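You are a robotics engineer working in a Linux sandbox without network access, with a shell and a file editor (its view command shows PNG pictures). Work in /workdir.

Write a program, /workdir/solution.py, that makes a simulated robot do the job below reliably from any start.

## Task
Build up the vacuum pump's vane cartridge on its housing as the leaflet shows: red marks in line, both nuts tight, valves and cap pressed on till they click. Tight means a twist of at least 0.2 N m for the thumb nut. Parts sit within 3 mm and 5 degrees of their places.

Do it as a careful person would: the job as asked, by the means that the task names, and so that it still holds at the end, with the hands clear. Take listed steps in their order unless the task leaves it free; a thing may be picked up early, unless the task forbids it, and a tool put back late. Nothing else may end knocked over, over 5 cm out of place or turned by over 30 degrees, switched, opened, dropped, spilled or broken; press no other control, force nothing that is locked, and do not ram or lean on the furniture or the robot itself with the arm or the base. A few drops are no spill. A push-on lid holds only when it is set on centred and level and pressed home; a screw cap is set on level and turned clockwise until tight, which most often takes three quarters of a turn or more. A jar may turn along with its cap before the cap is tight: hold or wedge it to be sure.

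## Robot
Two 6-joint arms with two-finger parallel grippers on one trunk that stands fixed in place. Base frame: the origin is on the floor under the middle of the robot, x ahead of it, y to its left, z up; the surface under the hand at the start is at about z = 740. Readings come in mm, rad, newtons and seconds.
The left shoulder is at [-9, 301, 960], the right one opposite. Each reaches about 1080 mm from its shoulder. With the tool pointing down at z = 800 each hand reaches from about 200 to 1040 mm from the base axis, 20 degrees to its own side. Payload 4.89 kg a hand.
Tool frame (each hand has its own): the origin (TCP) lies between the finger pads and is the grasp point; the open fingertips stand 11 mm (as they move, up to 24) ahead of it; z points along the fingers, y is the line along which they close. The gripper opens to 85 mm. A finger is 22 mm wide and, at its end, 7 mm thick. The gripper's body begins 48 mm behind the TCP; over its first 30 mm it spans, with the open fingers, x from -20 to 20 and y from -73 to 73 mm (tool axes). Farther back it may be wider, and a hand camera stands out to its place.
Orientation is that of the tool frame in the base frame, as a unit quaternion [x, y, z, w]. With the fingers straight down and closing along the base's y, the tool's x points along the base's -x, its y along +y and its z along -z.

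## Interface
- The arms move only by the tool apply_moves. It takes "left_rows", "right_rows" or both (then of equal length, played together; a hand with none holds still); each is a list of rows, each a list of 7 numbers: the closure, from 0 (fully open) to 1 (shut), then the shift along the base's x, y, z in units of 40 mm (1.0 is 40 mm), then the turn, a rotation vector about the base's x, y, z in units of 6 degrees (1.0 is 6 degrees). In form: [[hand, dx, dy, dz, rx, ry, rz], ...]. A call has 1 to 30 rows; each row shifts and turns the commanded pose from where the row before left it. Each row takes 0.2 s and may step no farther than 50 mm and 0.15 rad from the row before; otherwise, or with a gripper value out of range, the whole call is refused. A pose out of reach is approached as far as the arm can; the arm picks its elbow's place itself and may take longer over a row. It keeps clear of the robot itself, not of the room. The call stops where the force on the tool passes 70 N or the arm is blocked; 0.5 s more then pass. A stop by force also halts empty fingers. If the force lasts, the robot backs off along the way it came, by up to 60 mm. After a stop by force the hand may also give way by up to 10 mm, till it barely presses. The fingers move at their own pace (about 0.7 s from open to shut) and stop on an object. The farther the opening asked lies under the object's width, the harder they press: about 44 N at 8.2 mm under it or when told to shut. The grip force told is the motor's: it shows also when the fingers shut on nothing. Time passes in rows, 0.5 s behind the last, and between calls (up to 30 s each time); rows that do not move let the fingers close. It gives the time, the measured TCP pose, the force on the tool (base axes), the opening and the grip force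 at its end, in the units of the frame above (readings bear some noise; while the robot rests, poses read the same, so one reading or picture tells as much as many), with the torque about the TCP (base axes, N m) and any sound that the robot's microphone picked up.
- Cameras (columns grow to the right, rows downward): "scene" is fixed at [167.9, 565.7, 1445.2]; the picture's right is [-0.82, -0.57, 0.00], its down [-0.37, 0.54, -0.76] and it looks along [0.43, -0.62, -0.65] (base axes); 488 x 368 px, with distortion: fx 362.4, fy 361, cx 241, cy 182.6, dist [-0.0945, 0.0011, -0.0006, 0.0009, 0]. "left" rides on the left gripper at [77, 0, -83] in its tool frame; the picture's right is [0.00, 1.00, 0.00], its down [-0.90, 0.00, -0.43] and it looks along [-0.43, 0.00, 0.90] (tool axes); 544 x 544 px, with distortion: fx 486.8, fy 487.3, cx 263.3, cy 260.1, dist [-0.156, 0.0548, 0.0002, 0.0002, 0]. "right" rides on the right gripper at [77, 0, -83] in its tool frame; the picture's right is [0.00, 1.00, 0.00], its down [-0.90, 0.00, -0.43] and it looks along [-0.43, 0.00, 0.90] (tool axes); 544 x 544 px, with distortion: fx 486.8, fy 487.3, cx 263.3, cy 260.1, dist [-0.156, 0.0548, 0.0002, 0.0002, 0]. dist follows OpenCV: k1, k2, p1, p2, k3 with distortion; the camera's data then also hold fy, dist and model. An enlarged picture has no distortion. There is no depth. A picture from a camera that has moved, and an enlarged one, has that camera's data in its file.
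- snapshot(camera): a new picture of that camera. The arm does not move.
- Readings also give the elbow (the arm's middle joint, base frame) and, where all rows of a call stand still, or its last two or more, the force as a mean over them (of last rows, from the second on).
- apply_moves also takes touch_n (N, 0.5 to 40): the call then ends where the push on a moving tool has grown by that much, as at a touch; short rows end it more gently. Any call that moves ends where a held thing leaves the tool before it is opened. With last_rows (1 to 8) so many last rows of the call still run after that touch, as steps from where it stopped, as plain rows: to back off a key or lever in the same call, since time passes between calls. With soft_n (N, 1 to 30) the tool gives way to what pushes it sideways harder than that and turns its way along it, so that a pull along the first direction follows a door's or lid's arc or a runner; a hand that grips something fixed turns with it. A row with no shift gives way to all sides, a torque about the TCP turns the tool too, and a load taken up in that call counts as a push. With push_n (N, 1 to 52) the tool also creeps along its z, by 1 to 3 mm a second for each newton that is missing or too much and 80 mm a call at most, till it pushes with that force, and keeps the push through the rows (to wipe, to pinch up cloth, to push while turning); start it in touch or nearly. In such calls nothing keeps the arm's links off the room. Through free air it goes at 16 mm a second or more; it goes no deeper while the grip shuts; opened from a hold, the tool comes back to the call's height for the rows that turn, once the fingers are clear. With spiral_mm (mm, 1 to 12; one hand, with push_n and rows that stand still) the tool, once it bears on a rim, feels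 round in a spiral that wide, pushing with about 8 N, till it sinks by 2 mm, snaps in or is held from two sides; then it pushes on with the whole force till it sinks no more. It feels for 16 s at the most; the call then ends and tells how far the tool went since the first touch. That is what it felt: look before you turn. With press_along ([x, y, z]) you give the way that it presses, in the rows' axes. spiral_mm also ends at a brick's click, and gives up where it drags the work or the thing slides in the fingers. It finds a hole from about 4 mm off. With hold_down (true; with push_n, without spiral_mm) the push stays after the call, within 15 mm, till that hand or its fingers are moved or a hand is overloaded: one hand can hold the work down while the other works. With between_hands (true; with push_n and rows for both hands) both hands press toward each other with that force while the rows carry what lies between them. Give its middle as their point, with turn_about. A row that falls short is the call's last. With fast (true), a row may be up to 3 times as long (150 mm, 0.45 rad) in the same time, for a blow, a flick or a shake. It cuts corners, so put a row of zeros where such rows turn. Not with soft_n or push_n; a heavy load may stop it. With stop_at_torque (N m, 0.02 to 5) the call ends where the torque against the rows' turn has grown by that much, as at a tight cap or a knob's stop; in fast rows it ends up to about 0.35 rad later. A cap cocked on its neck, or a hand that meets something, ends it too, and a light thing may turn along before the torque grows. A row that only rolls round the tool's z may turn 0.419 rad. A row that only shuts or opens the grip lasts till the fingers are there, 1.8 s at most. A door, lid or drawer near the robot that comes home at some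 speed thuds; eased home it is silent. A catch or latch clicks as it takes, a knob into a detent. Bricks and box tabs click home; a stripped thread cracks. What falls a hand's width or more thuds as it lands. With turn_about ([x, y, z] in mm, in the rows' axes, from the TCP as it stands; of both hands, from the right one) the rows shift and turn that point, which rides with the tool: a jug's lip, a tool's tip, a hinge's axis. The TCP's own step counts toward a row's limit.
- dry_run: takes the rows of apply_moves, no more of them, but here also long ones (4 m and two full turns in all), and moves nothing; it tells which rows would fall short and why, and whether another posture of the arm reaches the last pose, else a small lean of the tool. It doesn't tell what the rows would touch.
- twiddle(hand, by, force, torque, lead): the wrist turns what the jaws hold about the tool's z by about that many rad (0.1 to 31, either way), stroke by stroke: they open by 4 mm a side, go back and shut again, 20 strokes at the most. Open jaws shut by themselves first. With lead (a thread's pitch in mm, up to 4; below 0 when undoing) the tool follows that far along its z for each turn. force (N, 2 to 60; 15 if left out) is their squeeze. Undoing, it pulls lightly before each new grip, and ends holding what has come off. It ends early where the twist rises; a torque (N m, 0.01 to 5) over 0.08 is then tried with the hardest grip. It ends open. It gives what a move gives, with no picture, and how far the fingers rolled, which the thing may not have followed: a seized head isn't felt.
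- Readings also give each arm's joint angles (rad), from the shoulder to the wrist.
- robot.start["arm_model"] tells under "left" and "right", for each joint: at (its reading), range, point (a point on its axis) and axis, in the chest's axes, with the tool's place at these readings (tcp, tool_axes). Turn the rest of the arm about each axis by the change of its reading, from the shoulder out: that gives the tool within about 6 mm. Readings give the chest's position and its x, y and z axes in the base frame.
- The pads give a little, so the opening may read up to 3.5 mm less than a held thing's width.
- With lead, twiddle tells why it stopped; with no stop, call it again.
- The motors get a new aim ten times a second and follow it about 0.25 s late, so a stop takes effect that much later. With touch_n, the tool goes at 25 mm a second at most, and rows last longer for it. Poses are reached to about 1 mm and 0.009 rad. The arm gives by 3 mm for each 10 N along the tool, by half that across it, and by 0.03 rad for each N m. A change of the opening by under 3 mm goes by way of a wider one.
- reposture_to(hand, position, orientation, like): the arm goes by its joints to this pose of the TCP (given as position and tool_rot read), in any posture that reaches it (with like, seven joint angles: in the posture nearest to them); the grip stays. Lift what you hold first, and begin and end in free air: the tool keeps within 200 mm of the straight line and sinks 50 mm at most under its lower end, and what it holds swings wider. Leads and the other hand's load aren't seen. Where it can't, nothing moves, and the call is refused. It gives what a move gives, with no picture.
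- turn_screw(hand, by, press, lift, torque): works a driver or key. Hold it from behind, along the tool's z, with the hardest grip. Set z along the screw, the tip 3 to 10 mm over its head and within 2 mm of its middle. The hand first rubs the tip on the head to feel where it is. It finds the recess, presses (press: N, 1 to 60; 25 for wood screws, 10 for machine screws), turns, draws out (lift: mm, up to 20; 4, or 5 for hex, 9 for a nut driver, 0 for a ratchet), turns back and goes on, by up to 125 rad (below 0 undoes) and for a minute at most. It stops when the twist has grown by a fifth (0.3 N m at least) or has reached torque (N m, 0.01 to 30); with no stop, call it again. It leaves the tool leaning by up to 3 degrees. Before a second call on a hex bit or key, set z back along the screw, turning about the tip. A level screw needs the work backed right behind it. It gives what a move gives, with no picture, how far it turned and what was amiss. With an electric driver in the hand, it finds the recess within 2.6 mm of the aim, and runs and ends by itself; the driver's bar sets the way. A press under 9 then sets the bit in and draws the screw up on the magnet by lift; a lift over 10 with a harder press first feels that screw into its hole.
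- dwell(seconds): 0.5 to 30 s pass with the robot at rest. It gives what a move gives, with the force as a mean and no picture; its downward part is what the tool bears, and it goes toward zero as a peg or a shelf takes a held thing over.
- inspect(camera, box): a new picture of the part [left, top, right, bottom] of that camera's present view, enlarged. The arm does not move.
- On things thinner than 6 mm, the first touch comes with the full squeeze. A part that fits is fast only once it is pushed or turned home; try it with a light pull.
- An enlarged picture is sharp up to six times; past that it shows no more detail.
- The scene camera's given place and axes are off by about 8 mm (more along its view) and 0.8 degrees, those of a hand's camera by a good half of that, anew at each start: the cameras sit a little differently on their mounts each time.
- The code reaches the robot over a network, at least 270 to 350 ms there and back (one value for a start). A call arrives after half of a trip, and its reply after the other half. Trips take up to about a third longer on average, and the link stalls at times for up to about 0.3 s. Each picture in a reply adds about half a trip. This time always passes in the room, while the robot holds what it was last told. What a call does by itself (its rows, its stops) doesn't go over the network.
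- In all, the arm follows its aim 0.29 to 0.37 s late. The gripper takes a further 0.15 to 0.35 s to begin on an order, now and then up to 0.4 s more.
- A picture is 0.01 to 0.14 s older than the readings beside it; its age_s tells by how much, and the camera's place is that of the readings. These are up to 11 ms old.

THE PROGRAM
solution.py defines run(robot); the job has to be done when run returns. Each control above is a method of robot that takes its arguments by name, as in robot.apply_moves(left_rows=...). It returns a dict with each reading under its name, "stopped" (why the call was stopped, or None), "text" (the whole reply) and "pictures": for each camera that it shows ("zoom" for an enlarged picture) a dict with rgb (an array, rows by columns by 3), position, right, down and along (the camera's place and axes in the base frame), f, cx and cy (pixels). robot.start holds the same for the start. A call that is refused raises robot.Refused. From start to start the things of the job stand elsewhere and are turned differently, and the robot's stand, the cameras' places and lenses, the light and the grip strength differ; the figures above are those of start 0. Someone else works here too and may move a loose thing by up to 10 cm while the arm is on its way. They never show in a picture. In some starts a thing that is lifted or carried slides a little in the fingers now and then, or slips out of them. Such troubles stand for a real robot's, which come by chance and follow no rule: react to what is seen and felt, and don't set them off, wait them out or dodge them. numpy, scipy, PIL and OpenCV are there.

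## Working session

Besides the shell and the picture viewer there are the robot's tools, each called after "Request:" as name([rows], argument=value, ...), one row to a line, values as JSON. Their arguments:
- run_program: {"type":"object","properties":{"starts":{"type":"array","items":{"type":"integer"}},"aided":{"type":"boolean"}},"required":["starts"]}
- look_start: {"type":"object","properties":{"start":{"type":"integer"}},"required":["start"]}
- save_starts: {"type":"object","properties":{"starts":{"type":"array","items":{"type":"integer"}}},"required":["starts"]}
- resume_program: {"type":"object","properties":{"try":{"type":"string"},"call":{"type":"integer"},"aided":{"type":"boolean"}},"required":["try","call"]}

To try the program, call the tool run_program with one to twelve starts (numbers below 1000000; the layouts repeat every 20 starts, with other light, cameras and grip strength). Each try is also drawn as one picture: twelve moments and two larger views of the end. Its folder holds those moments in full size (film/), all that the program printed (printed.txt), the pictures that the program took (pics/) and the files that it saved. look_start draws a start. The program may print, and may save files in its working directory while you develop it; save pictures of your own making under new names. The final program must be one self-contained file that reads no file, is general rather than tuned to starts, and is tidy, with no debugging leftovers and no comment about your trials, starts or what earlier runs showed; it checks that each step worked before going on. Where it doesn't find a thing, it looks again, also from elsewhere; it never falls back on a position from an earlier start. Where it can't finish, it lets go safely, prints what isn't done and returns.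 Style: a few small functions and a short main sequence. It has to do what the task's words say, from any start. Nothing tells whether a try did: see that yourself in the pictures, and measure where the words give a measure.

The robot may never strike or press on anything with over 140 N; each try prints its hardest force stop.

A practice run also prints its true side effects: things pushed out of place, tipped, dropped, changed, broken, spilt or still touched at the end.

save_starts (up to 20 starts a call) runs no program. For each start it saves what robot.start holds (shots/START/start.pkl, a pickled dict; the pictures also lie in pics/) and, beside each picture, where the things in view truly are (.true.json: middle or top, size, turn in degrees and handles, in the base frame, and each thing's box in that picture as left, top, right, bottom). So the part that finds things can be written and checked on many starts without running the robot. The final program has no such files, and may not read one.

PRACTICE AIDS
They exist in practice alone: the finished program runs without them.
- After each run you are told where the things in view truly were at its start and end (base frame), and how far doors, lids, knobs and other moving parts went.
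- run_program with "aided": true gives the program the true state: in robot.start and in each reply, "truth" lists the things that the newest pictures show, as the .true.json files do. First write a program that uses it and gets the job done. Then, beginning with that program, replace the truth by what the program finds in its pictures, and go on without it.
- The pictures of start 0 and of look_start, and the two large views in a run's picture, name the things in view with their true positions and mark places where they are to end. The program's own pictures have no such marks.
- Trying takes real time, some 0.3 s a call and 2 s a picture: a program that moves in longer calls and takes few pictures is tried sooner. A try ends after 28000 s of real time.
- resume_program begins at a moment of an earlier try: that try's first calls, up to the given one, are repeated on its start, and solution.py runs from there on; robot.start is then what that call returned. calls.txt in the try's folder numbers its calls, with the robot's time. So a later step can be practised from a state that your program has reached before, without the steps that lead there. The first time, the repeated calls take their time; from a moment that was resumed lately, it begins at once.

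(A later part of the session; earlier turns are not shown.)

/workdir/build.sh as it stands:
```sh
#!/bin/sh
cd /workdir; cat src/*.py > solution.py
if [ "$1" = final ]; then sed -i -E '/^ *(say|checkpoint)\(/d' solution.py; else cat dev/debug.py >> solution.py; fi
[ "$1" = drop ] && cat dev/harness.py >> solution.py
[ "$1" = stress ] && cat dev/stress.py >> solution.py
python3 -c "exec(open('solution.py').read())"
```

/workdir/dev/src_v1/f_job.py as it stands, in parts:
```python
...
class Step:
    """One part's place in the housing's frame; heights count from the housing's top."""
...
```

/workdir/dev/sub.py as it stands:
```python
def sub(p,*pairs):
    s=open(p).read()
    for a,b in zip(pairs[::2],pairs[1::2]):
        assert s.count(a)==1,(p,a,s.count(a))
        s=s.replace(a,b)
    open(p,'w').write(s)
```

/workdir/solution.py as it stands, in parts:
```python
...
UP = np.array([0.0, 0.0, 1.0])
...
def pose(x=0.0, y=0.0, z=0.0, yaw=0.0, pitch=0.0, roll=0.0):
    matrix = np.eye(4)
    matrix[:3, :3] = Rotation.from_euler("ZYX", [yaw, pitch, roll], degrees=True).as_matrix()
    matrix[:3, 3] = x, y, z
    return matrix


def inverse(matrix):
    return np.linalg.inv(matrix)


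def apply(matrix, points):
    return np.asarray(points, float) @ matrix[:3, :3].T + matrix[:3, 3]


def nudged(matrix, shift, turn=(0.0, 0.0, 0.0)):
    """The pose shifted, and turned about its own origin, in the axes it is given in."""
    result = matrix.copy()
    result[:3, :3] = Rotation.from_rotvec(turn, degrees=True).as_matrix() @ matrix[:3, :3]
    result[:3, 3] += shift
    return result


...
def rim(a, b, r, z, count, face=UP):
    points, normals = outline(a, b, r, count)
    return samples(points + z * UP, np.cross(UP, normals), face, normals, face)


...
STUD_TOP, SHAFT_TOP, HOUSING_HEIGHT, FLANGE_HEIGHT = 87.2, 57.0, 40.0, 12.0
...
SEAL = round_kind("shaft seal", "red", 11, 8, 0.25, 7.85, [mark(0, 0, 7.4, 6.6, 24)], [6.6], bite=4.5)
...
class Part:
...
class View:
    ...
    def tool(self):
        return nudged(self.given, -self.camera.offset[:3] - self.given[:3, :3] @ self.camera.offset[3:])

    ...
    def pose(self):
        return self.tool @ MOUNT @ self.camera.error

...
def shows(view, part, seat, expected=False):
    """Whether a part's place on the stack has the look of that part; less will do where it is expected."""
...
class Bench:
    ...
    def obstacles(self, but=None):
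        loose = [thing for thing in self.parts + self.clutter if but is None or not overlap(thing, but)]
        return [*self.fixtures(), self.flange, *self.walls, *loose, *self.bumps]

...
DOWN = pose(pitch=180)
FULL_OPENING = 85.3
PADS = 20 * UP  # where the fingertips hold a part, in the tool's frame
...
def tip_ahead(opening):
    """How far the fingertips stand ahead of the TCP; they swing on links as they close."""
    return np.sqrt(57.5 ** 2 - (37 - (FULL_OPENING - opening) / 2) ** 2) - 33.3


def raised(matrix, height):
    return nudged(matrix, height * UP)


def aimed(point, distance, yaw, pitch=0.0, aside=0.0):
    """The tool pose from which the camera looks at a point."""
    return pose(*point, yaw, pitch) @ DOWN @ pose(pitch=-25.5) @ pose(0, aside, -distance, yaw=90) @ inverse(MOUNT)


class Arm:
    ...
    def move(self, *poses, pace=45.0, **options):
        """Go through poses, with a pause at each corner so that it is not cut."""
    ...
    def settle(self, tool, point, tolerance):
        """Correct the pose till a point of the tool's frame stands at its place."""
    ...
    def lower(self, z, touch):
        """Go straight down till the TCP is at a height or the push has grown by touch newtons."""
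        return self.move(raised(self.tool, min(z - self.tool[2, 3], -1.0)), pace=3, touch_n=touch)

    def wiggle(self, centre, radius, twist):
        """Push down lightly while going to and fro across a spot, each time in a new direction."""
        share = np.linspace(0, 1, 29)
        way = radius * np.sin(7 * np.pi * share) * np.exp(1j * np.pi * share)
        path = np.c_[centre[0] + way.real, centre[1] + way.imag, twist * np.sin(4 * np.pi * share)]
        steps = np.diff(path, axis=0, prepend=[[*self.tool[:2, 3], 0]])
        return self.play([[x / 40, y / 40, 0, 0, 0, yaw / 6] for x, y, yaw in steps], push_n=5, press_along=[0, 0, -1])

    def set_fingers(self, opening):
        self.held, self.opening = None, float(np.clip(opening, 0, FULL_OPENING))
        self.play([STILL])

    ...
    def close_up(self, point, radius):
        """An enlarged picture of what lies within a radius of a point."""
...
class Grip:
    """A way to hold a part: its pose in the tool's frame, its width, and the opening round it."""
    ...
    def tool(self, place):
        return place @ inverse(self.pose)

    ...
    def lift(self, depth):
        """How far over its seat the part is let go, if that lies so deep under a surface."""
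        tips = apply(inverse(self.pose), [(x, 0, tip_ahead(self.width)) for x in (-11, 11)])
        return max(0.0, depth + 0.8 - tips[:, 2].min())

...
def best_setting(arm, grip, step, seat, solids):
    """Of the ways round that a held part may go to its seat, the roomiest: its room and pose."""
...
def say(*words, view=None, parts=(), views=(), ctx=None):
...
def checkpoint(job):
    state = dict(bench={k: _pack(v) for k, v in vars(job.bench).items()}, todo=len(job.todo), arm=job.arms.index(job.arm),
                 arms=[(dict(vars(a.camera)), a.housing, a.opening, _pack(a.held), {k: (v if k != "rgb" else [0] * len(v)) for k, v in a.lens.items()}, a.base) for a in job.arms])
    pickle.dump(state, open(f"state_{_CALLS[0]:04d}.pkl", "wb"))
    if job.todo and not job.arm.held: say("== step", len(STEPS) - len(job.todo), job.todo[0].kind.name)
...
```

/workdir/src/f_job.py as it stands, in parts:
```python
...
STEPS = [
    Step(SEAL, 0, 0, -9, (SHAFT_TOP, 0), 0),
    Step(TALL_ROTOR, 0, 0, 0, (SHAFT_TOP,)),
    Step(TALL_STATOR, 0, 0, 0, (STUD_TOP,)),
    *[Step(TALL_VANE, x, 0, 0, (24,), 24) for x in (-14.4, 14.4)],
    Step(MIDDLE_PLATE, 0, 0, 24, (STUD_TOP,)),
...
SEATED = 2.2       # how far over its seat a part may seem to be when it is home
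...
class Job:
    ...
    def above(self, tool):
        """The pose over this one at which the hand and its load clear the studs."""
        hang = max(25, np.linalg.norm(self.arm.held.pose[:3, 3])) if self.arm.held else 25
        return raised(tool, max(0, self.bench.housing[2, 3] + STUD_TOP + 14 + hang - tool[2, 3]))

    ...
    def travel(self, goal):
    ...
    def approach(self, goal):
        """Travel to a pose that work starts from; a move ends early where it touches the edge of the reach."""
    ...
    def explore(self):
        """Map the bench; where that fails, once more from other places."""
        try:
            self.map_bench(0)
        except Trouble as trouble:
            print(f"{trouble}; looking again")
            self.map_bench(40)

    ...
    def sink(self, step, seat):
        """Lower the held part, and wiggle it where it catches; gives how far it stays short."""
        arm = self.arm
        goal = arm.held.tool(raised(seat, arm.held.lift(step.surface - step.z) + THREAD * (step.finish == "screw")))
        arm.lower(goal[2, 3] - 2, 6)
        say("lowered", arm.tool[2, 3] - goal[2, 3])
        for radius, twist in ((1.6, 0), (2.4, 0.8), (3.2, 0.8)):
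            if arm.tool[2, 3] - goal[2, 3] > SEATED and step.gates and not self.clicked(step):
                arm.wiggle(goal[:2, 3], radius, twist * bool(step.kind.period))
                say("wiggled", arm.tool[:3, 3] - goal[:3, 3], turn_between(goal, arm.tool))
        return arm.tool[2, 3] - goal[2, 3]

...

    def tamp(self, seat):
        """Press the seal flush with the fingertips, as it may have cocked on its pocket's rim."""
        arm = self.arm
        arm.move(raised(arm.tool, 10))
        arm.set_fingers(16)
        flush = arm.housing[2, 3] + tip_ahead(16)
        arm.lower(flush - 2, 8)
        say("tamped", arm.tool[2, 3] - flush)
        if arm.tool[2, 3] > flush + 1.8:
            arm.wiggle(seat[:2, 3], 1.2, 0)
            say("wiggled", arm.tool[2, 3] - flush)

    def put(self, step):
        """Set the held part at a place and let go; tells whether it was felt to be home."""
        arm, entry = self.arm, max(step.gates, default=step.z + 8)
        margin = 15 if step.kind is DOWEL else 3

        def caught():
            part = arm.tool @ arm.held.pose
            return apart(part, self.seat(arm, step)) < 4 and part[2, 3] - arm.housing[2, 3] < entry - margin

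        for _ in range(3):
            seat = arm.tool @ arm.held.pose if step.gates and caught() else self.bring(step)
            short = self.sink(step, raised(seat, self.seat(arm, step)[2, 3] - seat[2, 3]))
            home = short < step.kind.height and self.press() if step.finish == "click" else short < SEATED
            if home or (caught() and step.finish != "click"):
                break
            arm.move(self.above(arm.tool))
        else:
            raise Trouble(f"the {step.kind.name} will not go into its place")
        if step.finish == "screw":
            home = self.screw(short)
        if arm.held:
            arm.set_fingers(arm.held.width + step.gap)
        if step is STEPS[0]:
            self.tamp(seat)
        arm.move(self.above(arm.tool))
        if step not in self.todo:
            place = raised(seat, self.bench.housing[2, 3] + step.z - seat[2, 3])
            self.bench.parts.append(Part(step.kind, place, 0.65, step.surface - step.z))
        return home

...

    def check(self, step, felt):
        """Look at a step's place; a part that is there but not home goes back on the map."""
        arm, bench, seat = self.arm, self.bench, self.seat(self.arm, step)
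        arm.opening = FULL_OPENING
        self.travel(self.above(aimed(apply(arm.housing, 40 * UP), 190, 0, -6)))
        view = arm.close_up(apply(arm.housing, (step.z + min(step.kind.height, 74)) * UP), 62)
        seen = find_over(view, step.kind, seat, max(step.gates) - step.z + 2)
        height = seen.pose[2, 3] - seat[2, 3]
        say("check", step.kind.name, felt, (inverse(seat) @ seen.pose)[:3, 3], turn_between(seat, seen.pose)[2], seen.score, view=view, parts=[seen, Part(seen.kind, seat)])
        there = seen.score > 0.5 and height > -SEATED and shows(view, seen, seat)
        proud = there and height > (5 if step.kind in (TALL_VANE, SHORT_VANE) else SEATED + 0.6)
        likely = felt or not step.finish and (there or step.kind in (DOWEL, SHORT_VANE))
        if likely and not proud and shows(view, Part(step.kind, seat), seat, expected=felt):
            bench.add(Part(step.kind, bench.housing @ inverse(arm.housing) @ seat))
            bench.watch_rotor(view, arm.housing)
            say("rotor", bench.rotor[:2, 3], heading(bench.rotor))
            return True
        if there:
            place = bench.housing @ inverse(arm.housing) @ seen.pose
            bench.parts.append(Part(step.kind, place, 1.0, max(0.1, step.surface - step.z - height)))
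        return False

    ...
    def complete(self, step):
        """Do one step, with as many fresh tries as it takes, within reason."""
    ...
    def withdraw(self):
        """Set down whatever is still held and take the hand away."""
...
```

```bash
cd /workdir && cat > /tmp/e.py <<'EOF'
exec(open('dev/sub.py').read())
sub('src/f_job.py',
'Step(SEAL, 0, 0, -9, (SHAFT_TOP, 0), 0),', 'Step(SEAL, 0, 0, -9, (SHAFT_TOP, 0), 0, finish="tamp"),',
'''        arm.lower(goal[2, 3] - 2, 6)
        say("lowered"''', '''        shallow = step.finish == "tamp"  # pushed onto its pocket's rim, the seal would tip in the fingers
        arm.lower(goal[2, 3] + (2 if shallow else -2), 6)
        say("lowered"''',
'''goal[2, 3] > SEATED and step.gates and not''', '''goal[2, 3] > (0.7 if shallow else SEATED) and step.gates and not''',
'''    def tamp(self, seat):
        """Press the seal flush with the fingertips, as it may have cocked on its pocket's rim."""
        arm = self.arm
        arm.move(raised(arm.tool, 10))
        arm.set_fingers(16)
        flush = arm.housing[2, 3] + tip_ahead(16)
        arm.lower(flush - 2, 8)
        say("tamped", arm.tool[2, 3] - flush)
        if arm.tool[2, 3] > flush + 1.8:
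            arm.wiggle(seat[:2, 3], 1.2, 0)
            say("wiggled", arm.tool[2, 3] - flush)
''', '''    def tamp(self, step):
        """Press the seal with the fingertips, from other sides while it is cocked; tells whether it is flush."""
        arm, tips = self.arm, Grip(step.kind, inverse(pose(z=tip_ahead(16) - step.z) @ DOWN), 16, 30)
        for turn, force in ((0, 8), (35, 14), (-35, 14), (0, 22)):
            _, seat = best_setting(arm, tips, replace(step, period=180, gap=14), self.seat(arm, step) @ pose(yaw=turn),
                                   self.bench.obstacles())
            if seat is not None and self.press_flush(tips, tips.tool(seat), force):
                return True
        return False

    def press_flush(self, tips, flush, force):
        arm = self.arm
        arm.opening = tips.opened
        self.approach(self.above(flush))
        arm.move(raised(flush, 11), pace=5, touch_n=6)
        arm.settle(raised(flush, max(11, arm.tool[2, 3] - flush[2, 3])), PADS, 0.8)
        arm.set_fingers(tips.width)
        arm.lower(flush[2, 3] - force / 4, force)
        say("tamped", force, arm.tool[2, 3] - flush[2, 3])
        if arm.tool[2, 3] > flush[2, 3] + 1.8:
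            arm.wiggle(flush[:2, 3], 1.2, 0)
            say("wiggled", arm.tool[2, 3] - flush[2, 3])
        short, arm.opening = arm.tool[2, 3] - flush[2, 3], tips.opened
        arm.move(self.above(arm.tool))
        return short < 1.8
''',
'''        if step is STEPS[0]:
            self.tamp(seat)
''', '',
'''    def check(self, step, felt):
        """Look at a step's place; a part that is there but not home goes back on the map."""
        arm, bench, seat = self.arm, self.bench, self.seat(self.arm, step)
        arm.opening = FULL_OPENING
        self.travel(self.above(aimed(apply(arm.housing, 40 * UP), 190, 0, -6)))
        view = arm.close_up(apply(arm.housing, (step.z + min(step.kind.height, 74)) * UP), 62)
''', '''    def look_at(self, step):
        arm = self.arm
        arm.opening = FULL_OPENING
        self.travel(self.above(aimed(apply(arm.housing, 40 * UP), 190, 0, -6)))
        return arm.close_up(apply(arm.housing, (step.z + min(step.kind.height, 74)) * UP), 62)

    def check(self, step, felt):
        """Look at a step's place; a part that is there but not home goes back on the map."""
        arm, bench, seat = self.arm, self.bench, self.seat(self.arm, step)
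        if step.finish == "tamp":
            felt = shows(self.look_at(step), Part(step.kind, seat), seat) and self.tamp(step)
        view = self.look_at(step)
''')
EOF
python3 /tmp/e.py
cat > dev/seal2.py <<'EOF'

# ---- dev only: the seal alone
def _run(robot):
    job = Job(robot); job.explore(); checkpoint(job)
    job.complete(job.todo[0]); job.withdraw()
EOF
./build.sh; cat dev/seal2.py >> solution.py
```

```text
(no output)
```

Request:
run_program(starts=[270,201,215,506,230,231,508,209], aided=true)

```text
start 270: the program ran to its end; ended at 174 s after 81 calls; force stops 0; side effects: none; picture: runs/030_start270/film.png
truly, at the start (base frame, mm): shaft seal middle [527.0, -207.0, 744.0], turned -173.0 degrees; tall rotor middle [693.0, 107.0, 752.0], turned 15.0 degrees; tall stator middle [850.0, 228.0, 752.0], turned 177.0 degrees; tall vane middle [728.0, -206.0, 764.0], turned -90.0 degrees; tall vane middle [728.0, -242.0, 764.0], turned -90.0 degrees; short rotor middle [696.0, 300.0, 748.0], turned 7.0 degrees; short stator middle [515.0, 79.0, 748.0], turned -117.0 degrees; short vane middle [583.0, -329.0, 748.0], turned -94.0 degrees; short vane middle [524.0, -299.0, 748.0], turned 67.0 degrees; middle plate middle [785.0, 57.0, 745.0], turned -104.0 degrees; end cover middle [545.0, -105.0, 749.0], turned 65.0 degrees; dowel pin middle [764.0, -224.0, 794.0], turned -90.0 degrees; spacer collar middle [553.0, -353.0, 745.0], turned 164.0 degrees; dowel pin middle [764.0, -296.0, 794.0], turned -90.0 degrees; spacer collar middle [662.0, -71.0, 745.0], turned 145.0 degrees; thumb nut middle [786.0, -52.0, 747.0], turned -35.0 degrees
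truly, at the end (base frame, mm): shaft seal middle [716.0, -60.0, 775.0], turned -144.0 degrees; tall rotor middle [693.0, 107.0, 752.0], turned 15.0 degrees; tall stator middle [850.0, 228.0, 752.0], turned 177.0 degrees; tall vane middle [728.0, -206.0, 764.0], turned -90.0 degrees; tall vane middle [728.0, -242.0, 764.0], turned -90.0 degrees; short rotor middle [696.0, 300.0, 748.0], turned 7.0 degrees; short vane middle [583.0, -329.0, 748.0], turned -94.0 degrees; short vane middle [524.0, -299.0, 748.0], turned 67.0 degrees; middle plate middle [785.0, 57.0, 745.0], turned -104.0 degrees; end cover middle [545.0, -105.0, 749.0], turned 65.0 degrees; dowel pin middle [764.0, -224.0, 794.0], turned -90.0 degrees; spacer collar middle [553.0, -353.0, 745.0], turned 164.0 degrees; dowel pin middle [764.0, -296.0, 794.0], turned -90.0 degrees; spacer collar middle [662.0, -71.0, 745.0], turned 145.0 degrees; thumb nut middle [786.0, -52.0, 747.0], turned -35.0 degrees; exhaust valve middle [896.0, -298.0, 746.0], turned 64.0 degrees
..................................................................................................................................................................................................................................................................................................................................................................................................................................................................................................................................................................................................................................................................................................................................................................................................................................................................................................................................................................................................................................................................................................................................................................................................................................................................................................................................................................................................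.................................................................................................................................................................................................................................................................................................................................................................................................................................................................................................................................................................................................................................................................................................................................................................................................................................................................................................................................................................................................................................................................................................................................................................................................

start 201: the program ran to its end; ended at 156 s after 78 calls; force stops 0; side effects: none; picture: runs/030_start201/film.png
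truly, at the start (base frame, mm): shaft seal middle [511.0, 52.0, 744.0], turned -141.0 degrees; tall rotor middle [698.0, 191.0, 752.0], turned -34.0 degrees; tall stator middle [625.0, 95.0, 752.0], turned 154.0 degrees; tall vane middle [728.0, -206.0, 764.0], turned -90.0 degrees; tall vane middle [728.0, -242.0, 764.0], turned -90.0 degrees; short rotor middle [716.0, 271.0, 748.0], turned -143.0 degrees; short stator middle [600.0, 207.0, 748.0], turned 88.0 degrees; short vane middle [649.0, -221.0, 748.0], turned 38.0 degrees; short vane middle [711.0, -121.0, 760.0], turned 88.0 degrees; middle plate middle [746.0, 74.0, 745.0], turned 77.0 degrees; end cover middle [597.0, -81.0, 749.0], turned -57.0 degrees; dowel pin middle [764.0, -224.0, 794.0], turned -90.0 degrees; spacer collar middle [495.0, 147.0, 745.0], turned 174.0 degrees; dowel pin middle [764.0, -296.0, 794.0], turned -90.0 degrees; spacer collar middle [802.0, -131.0, 745.0], turned -57.0 degrees; thumb nut middle [585.0, -356.0, 747.0], turned -56.0 degrees
truly, at the end (base frame, mm): shaft seal middle [716.0, -60.0, 775.0], turned -114.0 degrees; tall rotor middle [698.0, 191.0, 752.0], turned -34.0 degrees; tall stator middle [625.0, 95.0, 752.0], turned 154.0 degrees; tall vane middle [728.0, -206.0, 764.0], turned -90.0 degrees; tall vane middle [728.0, -242.0, 764.0], turned -90.0 degrees; short rotor middle [716.0, 271.0, 748.0], turned -143.0 degrees; short stator middle [600.0, 207.0, 748.0], turned 88.0 degrees; short vane middle [649.0, -221.0, 748.0], turned 38.0 degrees; short vane middle [711.0, -121.0, 760.0], turned 88.0 degrees; middle plate middle [746.0, 74.0, 745.0], turned 77.0 degrees; end cover middle [597.0, -81.0, 749.0], turned -57.0 degrees; dowel pin middle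 [764.0, -224.0, 794.0], turned -90.0 degrees; spacer collar middle [495.0, 147.0, 745.0], turned 174.0 degrees; dowel pin middle [764.0, -296.0, 794.0], turned -90.0 degrees; spacer collar middle [802.0, -131.0, 745.0], turned -57.0 degrees; thumb nut middle [585.0, -356.0, 747.0], turned -56.0 degrees
...............................................................................................................................................................................................................................................................................................................................................................................................................................................................................................................................................................................................................................................................................................................................................................................................................................................................................................................................................................................................................................................................................................................................................................................................................................................................................................................................................................................................................................................................................................................................................................................................................................................................................................................................................................................................................................................................................................................................................................................................................................................................................................................................................................................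....................................................................................................................................................................................................................................................................................................................................................................................................................

start 215: the program ran to its end; ended at 166 s after 82 calls; force stops 0; side effects: none; picture: runs/030_start215/film.png
truly, at the start (base frame, mm): shaft seal middle [765.0, 15.0, 744.0], turned -20.0 degrees; tall rotor middle [614.0, 44.0, 752.0], turned 30.0 degrees; tall stator middle [696.0, 305.0, 752.0], turned 106.0 degrees; tall vane middle [828.0, -206.0, 764.0], turned -90.0 degrees; tall vane middle [828.0, -242.0, 764.0], turned -90.0 degrees; short rotor middle [516.0, 121.0, 748.0], turned 133.0 degrees; short stator middle [741.0, 175.0, 748.0], turned -38.0 degrees; short vane middle [762.0, -40.0, 748.0], turned -95.0 degrees; short vane middle [902.0, -366.0, 748.0], turned -77.0 degrees; middle plate middle [858.0, 61.0, 745.0], turned -78.0 degrees; end cover middle [646.0, -59.0, 749.0], turned -162.0 degrees; dowel pin middle [864.0, -224.0, 794.0], turned -90.0 degrees; spacer collar middle [958.0, -324.0, 745.0], turned 30.0 degrees; dowel pin middle [864.0, -296.0, 794.0], turned -90.0 degrees; spacer collar middle [724.0, -213.0, 745.0], turned 174.0 degrees; thumb nut middle [784.0, -371.0, 747.0], turned -28.0 degrees
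truly, at the end (base frame, mm): shaft seal middle [816.0, -60.0, 775.0], turned 95.0 degrees; tall rotor middle [614.0, 44.0, 752.0], turned 30.0 degrees; tall stator middle [696.0, 305.0, 752.0], turned 106.0 degrees; tall vane middle [828.0, -206.0, 764.0], turned -90.0 degrees; tall vane middle [828.0, -242.0, 764.0], turned -90.0 degrees; short rotor middle [516.0, 121.0, 748.0], turned 133.0 degrees; short stator middle [741.0, 175.0, 748.0], turned -38.0 degrees; short vane middle [762.0, -40.0, 748.0], turned -95.0 degrees; short vane middle [902.0, -366.0, 748.0], turned -77.0 degrees; middle plate middle [858.0, 61.0, 745.0], turned -78.0 degrees; end cover middle [646.0, -59.0, 749.0], turned -162.0 degrees; dowel pin middle [864.0, -224.0, 794.0], turned -90.0 degrees; spacer collar middle [958.0, -324.0, 745.0], turned 30.0 degrees; dowel pin middle [864.0, -296.0, 794.0], turned -90.0 degrees; spacer collar middle [724.0, -213.0, 745.0], turned 174.0 degrees; thumb nut middle [784.0, -371.0, 747.0], turned -28.0 degrees
...................................................................................................................................................................................................................................................................................................................................................................................................................................................................................................................................................................................................................................................................................................................................................................................................................................................................................................................................................................................................................................................................................................................................................................................................................................................................................................................................................................................................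................................................................................................................................................................................................................................................................................................................................................................................................................................................................................................................................................................................................................................................................................................................................................................................................................................................................................................................................................................................................................................................................................................................................................................................................

start 506: the program ran to its end; ended at 156 s after 82 calls; force stops 0; side effects: none; picture: runs/030_start506/film.png
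truly, at the start (base frame, mm): shaft seal middle [662.0, -268.0, 744.0], turned 11.0 degrees; tall rotor middle [806.0, 231.0, 752.0], turned -76.0 degrees; tall stator middle [498.0, 202.0, 752.0], turned 66.0 degrees; tall vane middle [728.0, -206.0, 764.0], turned -90.0 degrees; tall vane middle [728.0, -242.0, 764.0], turned -90.0 degrees; short rotor middle [623.0, -6.0, 748.0], turned 110.0 degrees; short stator middle [736.0, 308.0, 748.0], turned 8.0 degrees; short vane middle [792.0, -10.0, 748.0], turned 79.0 degrees; short vane middle [556.0, -74.0, 748.0], turned -109.0 degrees; middle plate middle [638.0, 153.0, 745.0], turned 121.0 degrees; end cover middle [502.0, 47.0, 749.0], turned -162.0 degrees; dowel pin middle [764.0, -224.0, 794.0], turned -90.0 degrees; spacer collar middle [583.0, -247.0, 745.0], turned -106.0 degrees; dowel pin middle [764.0, -296.0, 794.0], turned -90.0 degrees; spacer collar middle [582.0, -154.0, 745.0], turned 104.0 degrees; thumb nut middle [605.0, -287.0, 747.0], turned 95.0 degrees
truly, at the end (base frame, mm): shaft seal middle [716.0, -60.0, 775.0], turned 66.0 degrees; tall rotor middle [806.0, 231.0, 752.0], turned -76.0 degrees; tall stator middle [498.0, 202.0, 752.0], turned 66.0 degrees; tall vane middle [728.0, -206.0, 764.0], turned -90.0 degrees; tall vane middle [728.0, -242.0, 764.0], turned -90.0 degrees; short rotor middle [623.0, -6.0, 748.0], turned 110.0 degrees; short stator middle [736.0, 308.0, 748.0], turned 8.0 degrees; short vane middle [792.0, -10.0, 748.0], turned 79.0 degrees; short vane middle [556.0, -74.0, 748.0], turned -109.0 degrees; middle plate middle [638.0, 153.0, 745.0], turned 121.0 degrees; end cover middle [502.0, 47.0, 749.0], turned -162.0 degrees; dowel pin middle [764.0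, -224.0, 794.0], turned -90.0 degrees; spacer collar middle [583.0, -247.0, 745.0], turned -106.0 degrees; dowel pin middle [764.0, -296.0, 794.0], turned -90.0 degrees; spacer collar middle [582.0, -154.0, 745.0], turned 104.0 degrees; thumb nut middle [605.0, -287.0, 747.0], turned 95.0 degrees
.....................................................................................................................................................................................................................................................................................................................................................................................................................................................................................................................................................................................................................................................................................................................................................................................................................................................................................................................................................................................................................................................................................................................................................................................................................................................................................................................................................................................................................................................................................................................................................................................................................................................................................................................................................................................................................................................................................................................................................................................................................................................................................................................................................................................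..............................................................................................................................................................................................................................................................................................................................................................................................................

start 230: the program ran to its end; ended at 166 s after 84 calls; force stops 0; side effects: none; picture: runs/030_start230/film.png
truly, at the start (base frame, mm): shaft seal middle [527.0, -207.0, 744.0], turned -173.0 degrees; tall rotor middle [693.0, 107.0, 752.0], turned 15.0 degrees; tall stator middle [850.0, 228.0, 752.0], turned 177.0 degrees; tall vane middle [728.0, -206.0, 764.0], turned -90.0 degrees; tall vane middle [728.0, -242.0, 764.0], turned -90.0 degrees; short rotor middle [696.0, 300.0, 748.0], turned 7.0 degrees; short stator middle [515.0, 79.0, 748.0], turned -117.0 degrees; short vane middle [583.0, -329.0, 748.0], turned -94.0 degrees; short vane middle [524.0, -299.0, 748.0], turned 67.0 degrees; middle plate middle [785.0, 57.0, 745.0], turned -104.0 degrees; end cover middle [545.0, -105.0, 749.0], turned 65.0 degrees; dowel pin middle [764.0, -224.0, 794.0], turned -90.0 degrees; spacer collar middle [553.0, -353.0, 745.0], turned 164.0 degrees; dowel pin middle [764.0, -296.0, 794.0], turned -90.0 degrees; spacer collar middle [662.0, -71.0, 745.0], turned 145.0 degrees; thumb nut middle [786.0, -52.0, 747.0], turned -35.0 degrees
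truly, at the end (base frame, mm): shaft seal middle [716.0, -60.0, 775.0], turned -144.0 degrees; tall rotor middle [693.0, 107.0, 752.0], turned 15.0 degrees; tall stator middle [850.0, 228.0, 752.0], turned 177.0 degrees; tall vane middle [728.0, -242.0, 764.0], turned -90.0 degrees; short rotor middle [696.0, 300.0, 748.0], turned 7.0 degrees; short stator middle [515.0, 79.0, 748.0], turned -117.0 degrees; short vane middle [583.0, -329.0, 748.0], turned -94.0 degrees; short vane middle [524.0, -299.0, 748.0], turned 67.0 degrees; middle plate middle [785.0, 57.0, 745.0], turned -104.0 degrees; end cover middle [545.0, -105.0, 749.0], turned 65.0 degrees; dowel pin middle [764.0, -224.0, 794.0], turned -90.0 degrees; spacer collar middle [553.0, -353.0, 745.0], turned 164.0 degrees; dowel pin middle [764.0, -296.0, 794.0], turned -90.0 degrees; spacer collar middle [662.0, -71.0, 745.0], turned 145.0 degrees; thumb nut middle [786.0, -52.0, 747.0], turned -35.0 degrees; exhaust valve middle [896.0, -298.0, 746.0], turned 64.0 degrees
................................................................................................................................................................................................................................................................................................................................................................................................................................................................................................................................................................................................................................................................................................................................................................................................................................................................................................................................................................................................................................................................................................................................................................................................................................................................................................................................................................................................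...................................................................................................................................................................................................................................................................................................................................................................................................................................................................................................................................................................................................................................................................................................................................................................................................................................................................................................................................................................................................................................................................................................................................................................................................

start 231: the program ran to its end; ended at 155 s after 76 calls; force stops 0; side effects: none; picture: runs/030_start231/film.png
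truly, at the start (base frame, mm): shaft seal middle [538.0, -449.0, 744.0], turned 35.0 degrees; tall rotor middle [796.0, -46.0, 752.0], turned -93.0 degrees; tall stator middle [479.0, -192.0, 752.0], turned -85.0 degrees; tall vane middle [728.0, -256.0, 764.0], turned -90.0 degrees; tall vane middle [728.0, -292.0, 764.0], turned -90.0 degrees; short rotor middle [713.0, 25.0, 748.0], turned -94.0 degrees; short stator middle [539.0, 70.0, 748.0], turned -170.0 degrees; short vane middle [643.0, -43.0, 748.0], turned -37.0 degrees; short vane middle [854.0, -367.0, 748.0], turned 140.0 degrees; middle plate middle [621.0, 195.0, 745.0], turned 120.0 degrees; end cover middle [614.0, -144.0, 749.0], turned 169.0 degrees; dowel pin middle [764.0, -274.0, 794.0], turned -90.0 degrees; spacer collar middle [779.0, -189.0, 745.0], turned -149.0 degrees; dowel pin middle [764.0, -346.0, 794.0], turned -90.0 degrees; spacer collar middle [697.0, -360.0, 745.0], turned -148.0 degrees; thumb nut middle [740.0, -479.0, 747.0], turned -150.0 degrees
truly, at the end (base frame, mm): shaft seal middle [716.0, -110.0, 775.0], turned 98.0 degrees; tall rotor middle [796.0, -46.0, 752.0], turned -93.0 degrees; tall stator middle [479.0, -192.0, 752.0], turned -85.0 degrees; tall vane middle [728.0, -256.0, 764.0], turned -90.0 degrees; tall vane middle [728.0, -292.0, 764.0], turned -90.0 degrees; short rotor middle [713.0, 25.0, 748.0], turned -94.0 degrees; short vane middle [854.0, -367.0, 748.0], turned 140.0 degrees; middle plate middle [621.0, 195.0, 745.0], turned 120.0 degrees; end cover middle [614.0, -144.0, 749.0], turned 169.0 degrees; dowel pin middle [764.0, -274.0, 794.0], turned -90.0 degrees; spacer collar middle [779.0, -189.0, 745.0], turned -149.0 degrees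; dowel pin middle [764.0, -346.0, 794.0], turned -90.0 degrees; spacer collar middle [697.0, -360.0, 745.0], turned -148.0 degrees; thumb nut middle [740.0, -479.0, 747.0], turned -150.0 degrees; exhaust valve middle [580.0, -206.0, 746.0], turned 51.0 degrees; thumb nut middle [500.0, -375.0, 747.0], turned 167.0 degrees
...........................................................................................................................................................................................................................................................................................................................................................................................................................................................................................................................................................................................................................................................................................................................................................................................................................................................................................................................................................................................................................................................................................................................................................................................................................................................................................................................................................................................................................................................................................................................................................................................................................................................................................................................................................................................................................................................................................................................................................................................................................................................................................................................................................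........................................................................................................................................................................................................................................................................................................................................................................................................................................

start 508: the program ran to its end; ended at 188 s after 92 calls; force stops 0; side effects: none; picture: runs/030_start508/film.png
truly, at the start (base frame, mm): shaft seal middle [531.0, -244.0, 744.0], turned -42.0 degrees; tall rotor middle [903.0, 222.0, 752.0], turned -56.0 degrees; tall stator middle [516.0, 145.0, 752.0], turned -138.0 degrees; tall vane middle [728.0, -206.0, 764.0], turned -90.0 degrees; tall vane middle [728.0, -242.0, 764.0], turned -90.0 degrees; short rotor middle [779.0, -43.0, 748.0], turned -112.0 degrees; short stator middle [672.0, 106.0, 748.0], turned -19.0 degrees; short vane middle [593.0, -135.0, 748.0], turned -91.0 degrees; short vane middle [657.0, -147.0, 748.0], turned -154.0 degrees; middle plate middle [529.0, 259.0, 745.0], turned -7.0 degrees; end cover middle [410.0, -284.0, 749.0], turned -123.0 degrees; dowel pin middle [764.0, -224.0, 794.0], turned -90.0 degrees; spacer collar middle [599.0, -92.0, 745.0], turned 93.0 degrees; dowel pin middle [764.0, -296.0, 794.0], turned -90.0 degrees; spacer collar middle [681.0, -201.0, 745.0], turned 18.0 degrees; thumb nut middle [805.0, -134.0, 747.0], turned 107.0 degrees
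truly, at the end (base frame, mm): shaft seal middle [716.0, -60.0, 775.0], turned 9.0 degrees; tall rotor middle [903.0, 222.0, 752.0], turned -56.0 degrees; tall stator middle [516.0, 145.0, 752.0], turned -138.0 degrees; tall vane middle [728.0, -206.0, 764.0], turned -90.0 degrees; tall vane middle [728.0, -242.0, 764.0], turned -90.0 degrees; short rotor middle [779.0, -43.0, 748.0], turned -112.0 degrees; short stator middle [672.0, 106.0, 748.0], turned -19.0 degrees; short vane middle [593.0, -135.0, 748.0], turned -91.0 degrees; short vane middle [657.0, -147.0, 748.0], turned -154.0 degrees; middle plate middle [529.0, 259.0, 745.0], turned -7.0 degrees; end cover middle [410.0, -284.0, 749.0], turned -123.0 degrees; dowel pin middle [764.0, -224.0, 794.0], turned -90.0 degrees; spacer collar middle [599.0, -92.0, 745.0], turned 93.0 degrees; dowel pin middle [764.0, -296.0, 794.0], turned -90.0 degrees; spacer collar middle [681.0, -201.0, 745.0], turned 18.0 degrees; thumb nut middle [805.0, -134.0, 747.0], turned 107.0 degrees
...............................................................................................................................................................................................................................................................................................................................................................................................................................................................................................................................................................................................................................................................................................................................................................................................................................................................................................................................................................................................................................................................................................................................................................................................................................................................................................................................................................................................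....................................................................................................................................................................................................................................................................................................................................................................................................................................................................................................................................................................................................................................................................................................................................................................................................................................................................................................................................................................................................................................................................................................................................................................................................

start 209: the program ran to its end; ended at 156 s after 78 calls; force stops 0; side effects: none; picture: runs/030_start209/film.png
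truly, at the start (base frame, mm): shaft seal middle [665.0, -186.0, 744.0], turned 128.0 degrees; tall rotor middle [568.0, 284.0, 752.0], turned -25.0 degrees; tall stator middle [599.0, -75.0, 752.0], turned 94.0 degrees; tall vane middle [728.0, -206.0, 764.0], turned -90.0 degrees; tall vane middle [728.0, -242.0, 764.0], turned -90.0 degrees; short rotor middle [522.0, 177.0, 748.0], turned 87.0 degrees; short stator middle [813.0, 294.0, 748.0], turned -142.0 degrees; short vane middle [510.0, -438.0, 748.0], turned -33.0 degrees; short vane middle [678.0, -24.0, 760.0], turned -25.0 degrees; middle plate middle [726.0, 120.0, 745.0], turned -89.0 degrees; end cover middle [485.0, -187.0, 749.0], turned -24.0 degrees; dowel pin middle [764.0, -224.0, 794.0], turned -90.0 degrees; spacer collar middle [474.0, -297.0, 745.0], turned 81.0 degrees; dowel pin middle [764.0, -296.0, 794.0], turned -90.0 degrees; spacer collar middle [683.0, -334.0, 745.0], turned 158.0 degrees; thumb nut middle [856.0, -365.0, 747.0], turned -155.0 degrees
truly, at the end (base frame, mm): shaft seal middle [716.0, -60.0, 775.0], turned 152.0 degrees; tall rotor middle [568.0, 284.0, 752.0], turned -25.0 degrees; tall stator middle [599.0, -75.0, 752.0], turned 94.0 degrees; tall vane middle [728.0, -206.0, 764.0], turned -90.0 degrees; tall vane middle [728.0, -242.0, 764.0], turned -90.0 degrees; short rotor middle [522.0, 177.0, 748.0], turned 87.0 degrees; short stator middle [813.0, 294.0, 748.0], turned -142.0 degrees; short vane middle [510.0, -438.0, 748.0], turned -33.0 degrees; short vane middle [678.0, -24.0, 760.0], turned -25.0 degrees; middle plate middle [726.0, 120.0, 745.0], turned -89.0 degrees; end cover middle [485.0, -187.0, 749.0], turned -24.0 degrees; dowel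 pin middle [764.0, -224.0, 794.0], turned -90.0 degrees; spacer collar middle [474.0, -297.0, 745.0], turned 81.0 degrees; dowel pin middle [764.0, -296.0, 794.0], turned -90.0 degrees; spacer collar middle [683.0, -334.0, 745.0], turned 158.0 degrees; thumb nut middle [856.0, -365.0, 747.0], turned -155.0 degrees
...................................................................................................................................................................................................................................................................................................................................................................................................................................................................................................................................................................................................................................................................................................................................................................................................................................................................................................................................................................................................................................................................................................................................................................................................................................................................................................................................................................................................................................................................................................................................................................................................................................................................................................................................................................................................................................................................................................................................................................................................................................................................................................................................................................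................................................................................................................................................................................................................................................................................................................................................................................................................................
```

```bash
cd /workdir && cat > dev/seallog.sh <<'EOF'
for d in runs/$1_start*; do echo -n "$d: "; awk '/== step 0/{f=1} /== step 1 /{exit} f' $d/printed.txt | grep -E "gripped|off by|lowered|wiggled|tamped|check shaft|!|^the|Error" | sed -E 's/^c[0-9]+ [0-9]+s //' | cut -c1-62 | sed -E 's/gripped ([0-9.]+) grip \[ *([-0-9.]+).*/G \2/; s/off by \[ *([-0-9.]+) +([-0-9.]+).*/o(\1,\2)/; s/check shaft seal/chk/; s/wiggled \[([^]]*)\].*/W[\1]/' | tr '\n' '|' | tr -s ' '; echo; done | cut -c6-360
EOF
sh dev/seallog.sh 030
```

```text
030_start201: G 0.|o(-0.21,0.54)|o(-0.33,-0.35)|lowered 1.84 |W[-0.03 -0.27 -0.26]|tamped 8 0.54 |chk True [-0.01 -0.3 0.85] 0.00 0.58 [v2] T:[([|
030_start209: G 0.|o(0.23,0.4)|o(-0.26,0.09)|lowered 2.34 |W[ 0.03 0.26 -0.36]|tamped 8 0.34 |chk True [-0.15 -0.16 0.21] 0.00 0.52 [v2] T:[([|
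030_start215: G 0.|o(0.37,-0.36)|o(0.04,0.17)|lowered 2.42 |W[-0.14 -0.23 -0.38]|tamped 8 0.32 |chk True [-0.12 -0.44 0.27] 0.00 0.66 [v2] T:[([|
030_start230: G 0.|o(-0.27,-0.51)|o(-0.35,-0.16)|lowered 2.96 |W[ 0.35 -0.28 -0.44]|tamped 8 0.25 |chk True [ 0.07 -0.16 0.1 ] 0.00 0.54 [v2] T:[([|
030_start231: G 0.|o(0.13,-0.22)|o(-0.18,0.19)|lowered 2.05 |W[ 0.4 0.08 -0.55]|tamped 8 -0.15 |chk True [ 0.31 -0.04 0.25] 0.00 0.69 [v2] T:[([|
030_start270: G 0.|o(-0.33,0.42)|o(0.22,-0.41)|lowered 3.67 |W[0.2 0.11 0.87]|W[ 0.1 0.41 -0.03]|tamped 8 5.97 |wiggled 0.57 |chk True [ 0.13 -0.13 -0.19] 0.00 0.49 [v2] T:[([|
030_start506: G 0.|o(0.79,-0.13)|o(-0.12,0.28)|lowered 2.63 |W[-0.09 -0.02 -0.17]|tamped 8 0.43 |chk True [ 0.31 -0.19 -0.06] 0.00 0.73 [v2] T:[([|
030_start508: the shaft seal is not where it seemed to be|G 0.|o(0.36,-0.43)|o(0.32,0.15)|lowered 2.56 |W[-0.21 0.08 -0.44]|tamped 8 0.36 |chk True [0.33 0.19 0.47] 0.00 0.64 [v4] T:[([716|
```

```bash
cd /workdir && cat > dev/seal3.py <<'EOF'

# ---- dev only: the seal alone, set on off centre
def _run(robot):
    job = Job(robot); job.explore(); checkpoint(job)
    rng = np.random.default_rng(int(robot.start["left_position"][0] * 10))
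    sink, first = Job.sink, [True]
    def bad(self, step, seat):
        if not first or step is not STEPS[0]: return sink(self, step, seat)
        first.pop(); a = rng.uniform(0, 6.28); arm = self.arm
        goal = nudged(arm.held.tool(raised(seat, arm.held.lift(9))), [1.6 * np.cos(a), 1.6 * np.sin(a), 0])
        arm.settle(raised(goal, 6), PADS, 0.4); arm.lower(goal[2, 3] - 3, 10); say("lowered", arm.tool[2, 3] - goal[2, 3])
        return 0
    Job.sink = bad
    job.complete(job.todo[0]); job.withdraw()
EOF
./build.sh; cat dev/seal3.py >> solution.py
```

```text
(no output)
```

Request:
run_program(starts=[612,613,614,615,616,617,618,619,620,621], aided=true)

```text
start 612: the program ran to its end; ended at 178 s after 87 calls; force stops 0; side effects: none; picture: runs/031_start612/film.png
truly, at the start (base frame, mm): shaft seal middle [835.0, 161.0, 744.0], turned -50.0 degrees; tall rotor middle [512.0, 6.0, 752.0], turned 94.0 degrees; tall stator middle [690.0, -124.0, 752.0], turned -85.0 degrees; tall vane middle [828.0, -206.0, 764.0], turned -90.0 degrees; tall vane middle [828.0, -242.0, 764.0], turned -90.0 degrees; short rotor middle [695.0, 106.0, 748.0], turned -3.0 degrees; short stator middle [650.0, 262.0, 748.0], turned -102.0 degrees; short vane middle [614.0, -256.0, 748.0], turned -157.0 degrees; short vane middle [943.0, -333.0, 748.0], turned 56.0 degrees; middle plate middle [924.0, 240.0, 745.0], turned 125.0 degrees; end cover middle [528.0, -96.0, 749.0], turned 180.0 degrees; dowel pin middle [864.0, -224.0, 794.0], turned -90.0 degrees; spacer collar middle [609.0, -197.0, 745.0], turned -145.0 degrees; dowel pin middle [864.0, -296.0, 794.0], turned -90.0 degrees; spacer collar middle [622.0, -273.0, 745.0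], turned 69.0 degrees; thumb nut middle [687.0, -362.0, 747.0], turned 101.0 degrees
truly, at the end (base frame, mm): shaft seal middle [816.0, -60.0, 779.0], turned -85.0 degrees; tall rotor middle [512.0, 6.0, 752.0], turned 94.0 degrees; tall stator middle [690.0, -124.0, 752.0], turned -85.0 degrees; tall vane middle [828.0, -206.0, 764.0], turned -90.0 degrees; tall vane middle [828.0, -242.0, 764.0], turned -90.0 degrees; short rotor middle [695.0, 106.0, 748.0], turned -3.0 degrees; short stator middle [650.0, 262.0, 748.0], turned -102.0 degrees; short vane middle [614.0, -256.0, 748.0], turned -157.0 degrees; short vane middle [943.0, -333.0, 748.0], turned 56.0 degrees; middle plate middle [924.0, 240.0, 745.0], turned 125.0 degrees; end cover middle [528.0, -96.0, 749.0], turned 180.0 degrees; dowel pin middle [864.0, -224.0, 794.0], turned -90.0 degrees; spacer collar middle [609.0, -197.0, 745.0], turned -145.0 degrees; dowel pin middle [864.0, -296.0, 794.0], turned -90.0 degrees; spacer collar middle [622.0, -273.0, 745.0], turned 69.0 degrees; thumb nut middle [687.0, -362.0, 747.0], turned 101.0 degrees
..........................................................................................................................................................................................................................................................................................................................................................................................................................................................................................................................................................................................................................................................................................................................................................................................................................................................................................................................................................................................................................................................................................................................................................................................................................................................................................................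.........................................................................................................................................................................................................................................................................................................................................................................................................................................................................................................................................................................................................................................................................................................................................................................................................................................................................................................................................................................................................................................................................................................................................................................................................................................................................................

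start 613: the program ran to its end; ended at 155 s after 79 calls; force stops 0; side effects: none; picture: runs/031_start613/film.png
truly, at the start (base frame, mm): shaft seal middle [583.0, -128.0, 744.0], turned 73.0 degrees; tall rotor middle [558.0, 255.0, 752.0], turned 13.0 degrees; tall stator middle [503.0, -17.0, 752.0], turned 5.0 degrees; tall vane middle [728.0, -206.0, 764.0], turned -90.0 degrees; tall vane middle [728.0, -242.0, 764.0], turned -90.0 degrees; short rotor middle [675.0, 295.0, 748.0], turned 104.0 degrees; short stator middle [653.0, 126.0, 748.0], turned -65.0 degrees; short vane middle [701.0, 14.0, 748.0], turned 171.0 degrees; short vane middle [499.0, -404.0, 748.0], turned 157.0 degrees; middle plate middle [779.0, 86.0, 745.0], turned 172.0 degrees; end cover middle [555.0, -211.0, 749.0], turned 92.0 degrees; dowel pin middle [764.0, -224.0, 794.0], turned -90.0 degrees; spacer collar middle [789.0, -21.0, 745.0], turned -177.0 degrees; dowel pin middle [764.0, -296.0, 794.0], turned -90.0 degrees; spacer collar middle [773.0, -125.0, 745.0], turned 77.0 degrees; thumb nut middle [687.0, -344.0, 747.0], turned 7.0 degrees
truly, at the end (base frame, mm): shaft seal middle [716.0, -59.0, 775.0], turned 104.0 degrees; tall rotor middle [558.0, 255.0, 752.0], turned 13.0 degrees; tall stator middle [503.0, -17.0, 752.0], turned 5.0 degrees; tall vane middle [728.0, -206.0, 764.0], turned -90.0 degrees; tall vane middle [728.0, -242.0, 764.0], turned -90.0 degrees; short rotor middle [675.0, 295.0, 748.0], turned 104.0 degrees; short stator middle [653.0, 126.0, 748.0], turned -65.0 degrees; short vane middle [701.0, 14.0, 748.0], turned 171.0 degrees; short vane middle [499.0, -404.0, 748.0], turned 157.0 degrees; middle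 plate middle [779.0, 86.0, 745.0], turned 172.0 degrees; end cover middle [555.0, -211.0, 749.0], turned 92.0 degrees; dowel pin middle [764.0, -224.0, 794.0], turned -90.0 degrees; spacer collar middle [789.0, -21.0, 745.0], turned -177.0 degrees; dowel pin middle [764.0, -296.0, 794.0], turned -90.0 degrees; spacer collar middle [773.0, -125.0, 745.0], turned 77.0 degrees; thumb nut middle [687.0, -344.0, 747.0], turned 7.0 degrees
.........................................................................................................................................................................................................................................................................................................................................................................................................................................................................................................................................................................................................................................................................................................................................................................................................................................................................................................................................................................................................................................................................................................................................................................................................................................................................................................................................................................................................................................................................................................................................................................................................................................................................................................................................................................................................................................................................................................................................................................................................................................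..........................................................................................................................................................................................................................................................................................................................................................................................................................................................................................................................................................

start 614: the program ran to its end; ended at 151 s after 77 calls; force stops 0; side effects: none; picture: runs/031_start614/film.png
truly, at the start (base frame, mm): shaft seal middle [602.0, -333.0, 744.0], turned 58.0 degrees; tall rotor middle [680.0, 61.0, 752.0], turned 68.0 degrees; tall stator middle [574.0, 27.0, 752.0], turned 11.0 degrees; tall vane middle [728.0, -306.0, 764.0], turned -90.0 degrees; tall vane middle [728.0, -342.0, 764.0], turned -90.0 degrees; short rotor middle [742.0, 58.0, 748.0], turned 110.0 degrees; short stator middle [722.0, -37.0, 748.0], turned 92.0 degrees; short vane middle [594.0, -282.0, 748.0], turned -15.0 degrees; short vane middle [639.0, -111.0, 748.0], turned 104.0 degrees; middle plate middle [730.0, 158.0, 745.0], turned 37.0 degrees; end cover middle [504.0, -85.0, 749.0], turned 163.0 degrees; dowel pin middle [764.0, -324.0, 794.0], turned -90.0 degrees; spacer collar middle [548.0, -395.0, 745.0], turned -176.0 degrees; dowel pin middle [764.0, -396.0, 794.0], turned -90.0 degrees; spacer collar middle [551.0, -310.0, 745.0], turned 84.0 degrees; thumb nut middle [624.0, -402.0, 747.0], turned 11.0 degrees
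truly, at the end (base frame, mm): shaft seal middle [716.0, -160.0, 775.0], turned 103.0 degrees; tall rotor middle [680.0, 61.0, 752.0], turned 68.0 degrees; tall stator middle [574.0, 27.0, 752.0], turned 11.0 degrees; tall vane middle [728.0, -306.0, 764.0], turned -90.0 degrees; tall vane middle [728.0, -342.0, 764.0], turned -90.0 degrees; short rotor middle [742.0, 58.0, 748.0], turned 110.0 degrees; short stator middle [722.0, -37.0, 748.0], turned 92.0 degrees; short vane middle [594.0, -282.0, 748.0], turned -15.0 degrees; short vane middle [639.0, -111.0, 748.0], turned 104.0 degrees; middle plate middle [730.0, 158.0, 745.0], turned 37.0 degrees; end cover middle [504.0, -85.0, 749.0], turned 163.0 degrees; dowel pin middle [764.0, -324.0, 794.0], turned -90.0 degrees; spacer collar middle [548.0, -395.0, 745.0], turned -176.0 degrees; dowel pin middle [764.0, -396.0, 794.0], turned -90.0 degrees; spacer collar middle [551.0, -310.0, 745.0], turned 84.0 degrees; thumb nut middle [624.0, -402.0, 747.0], turned 11.0 degrees
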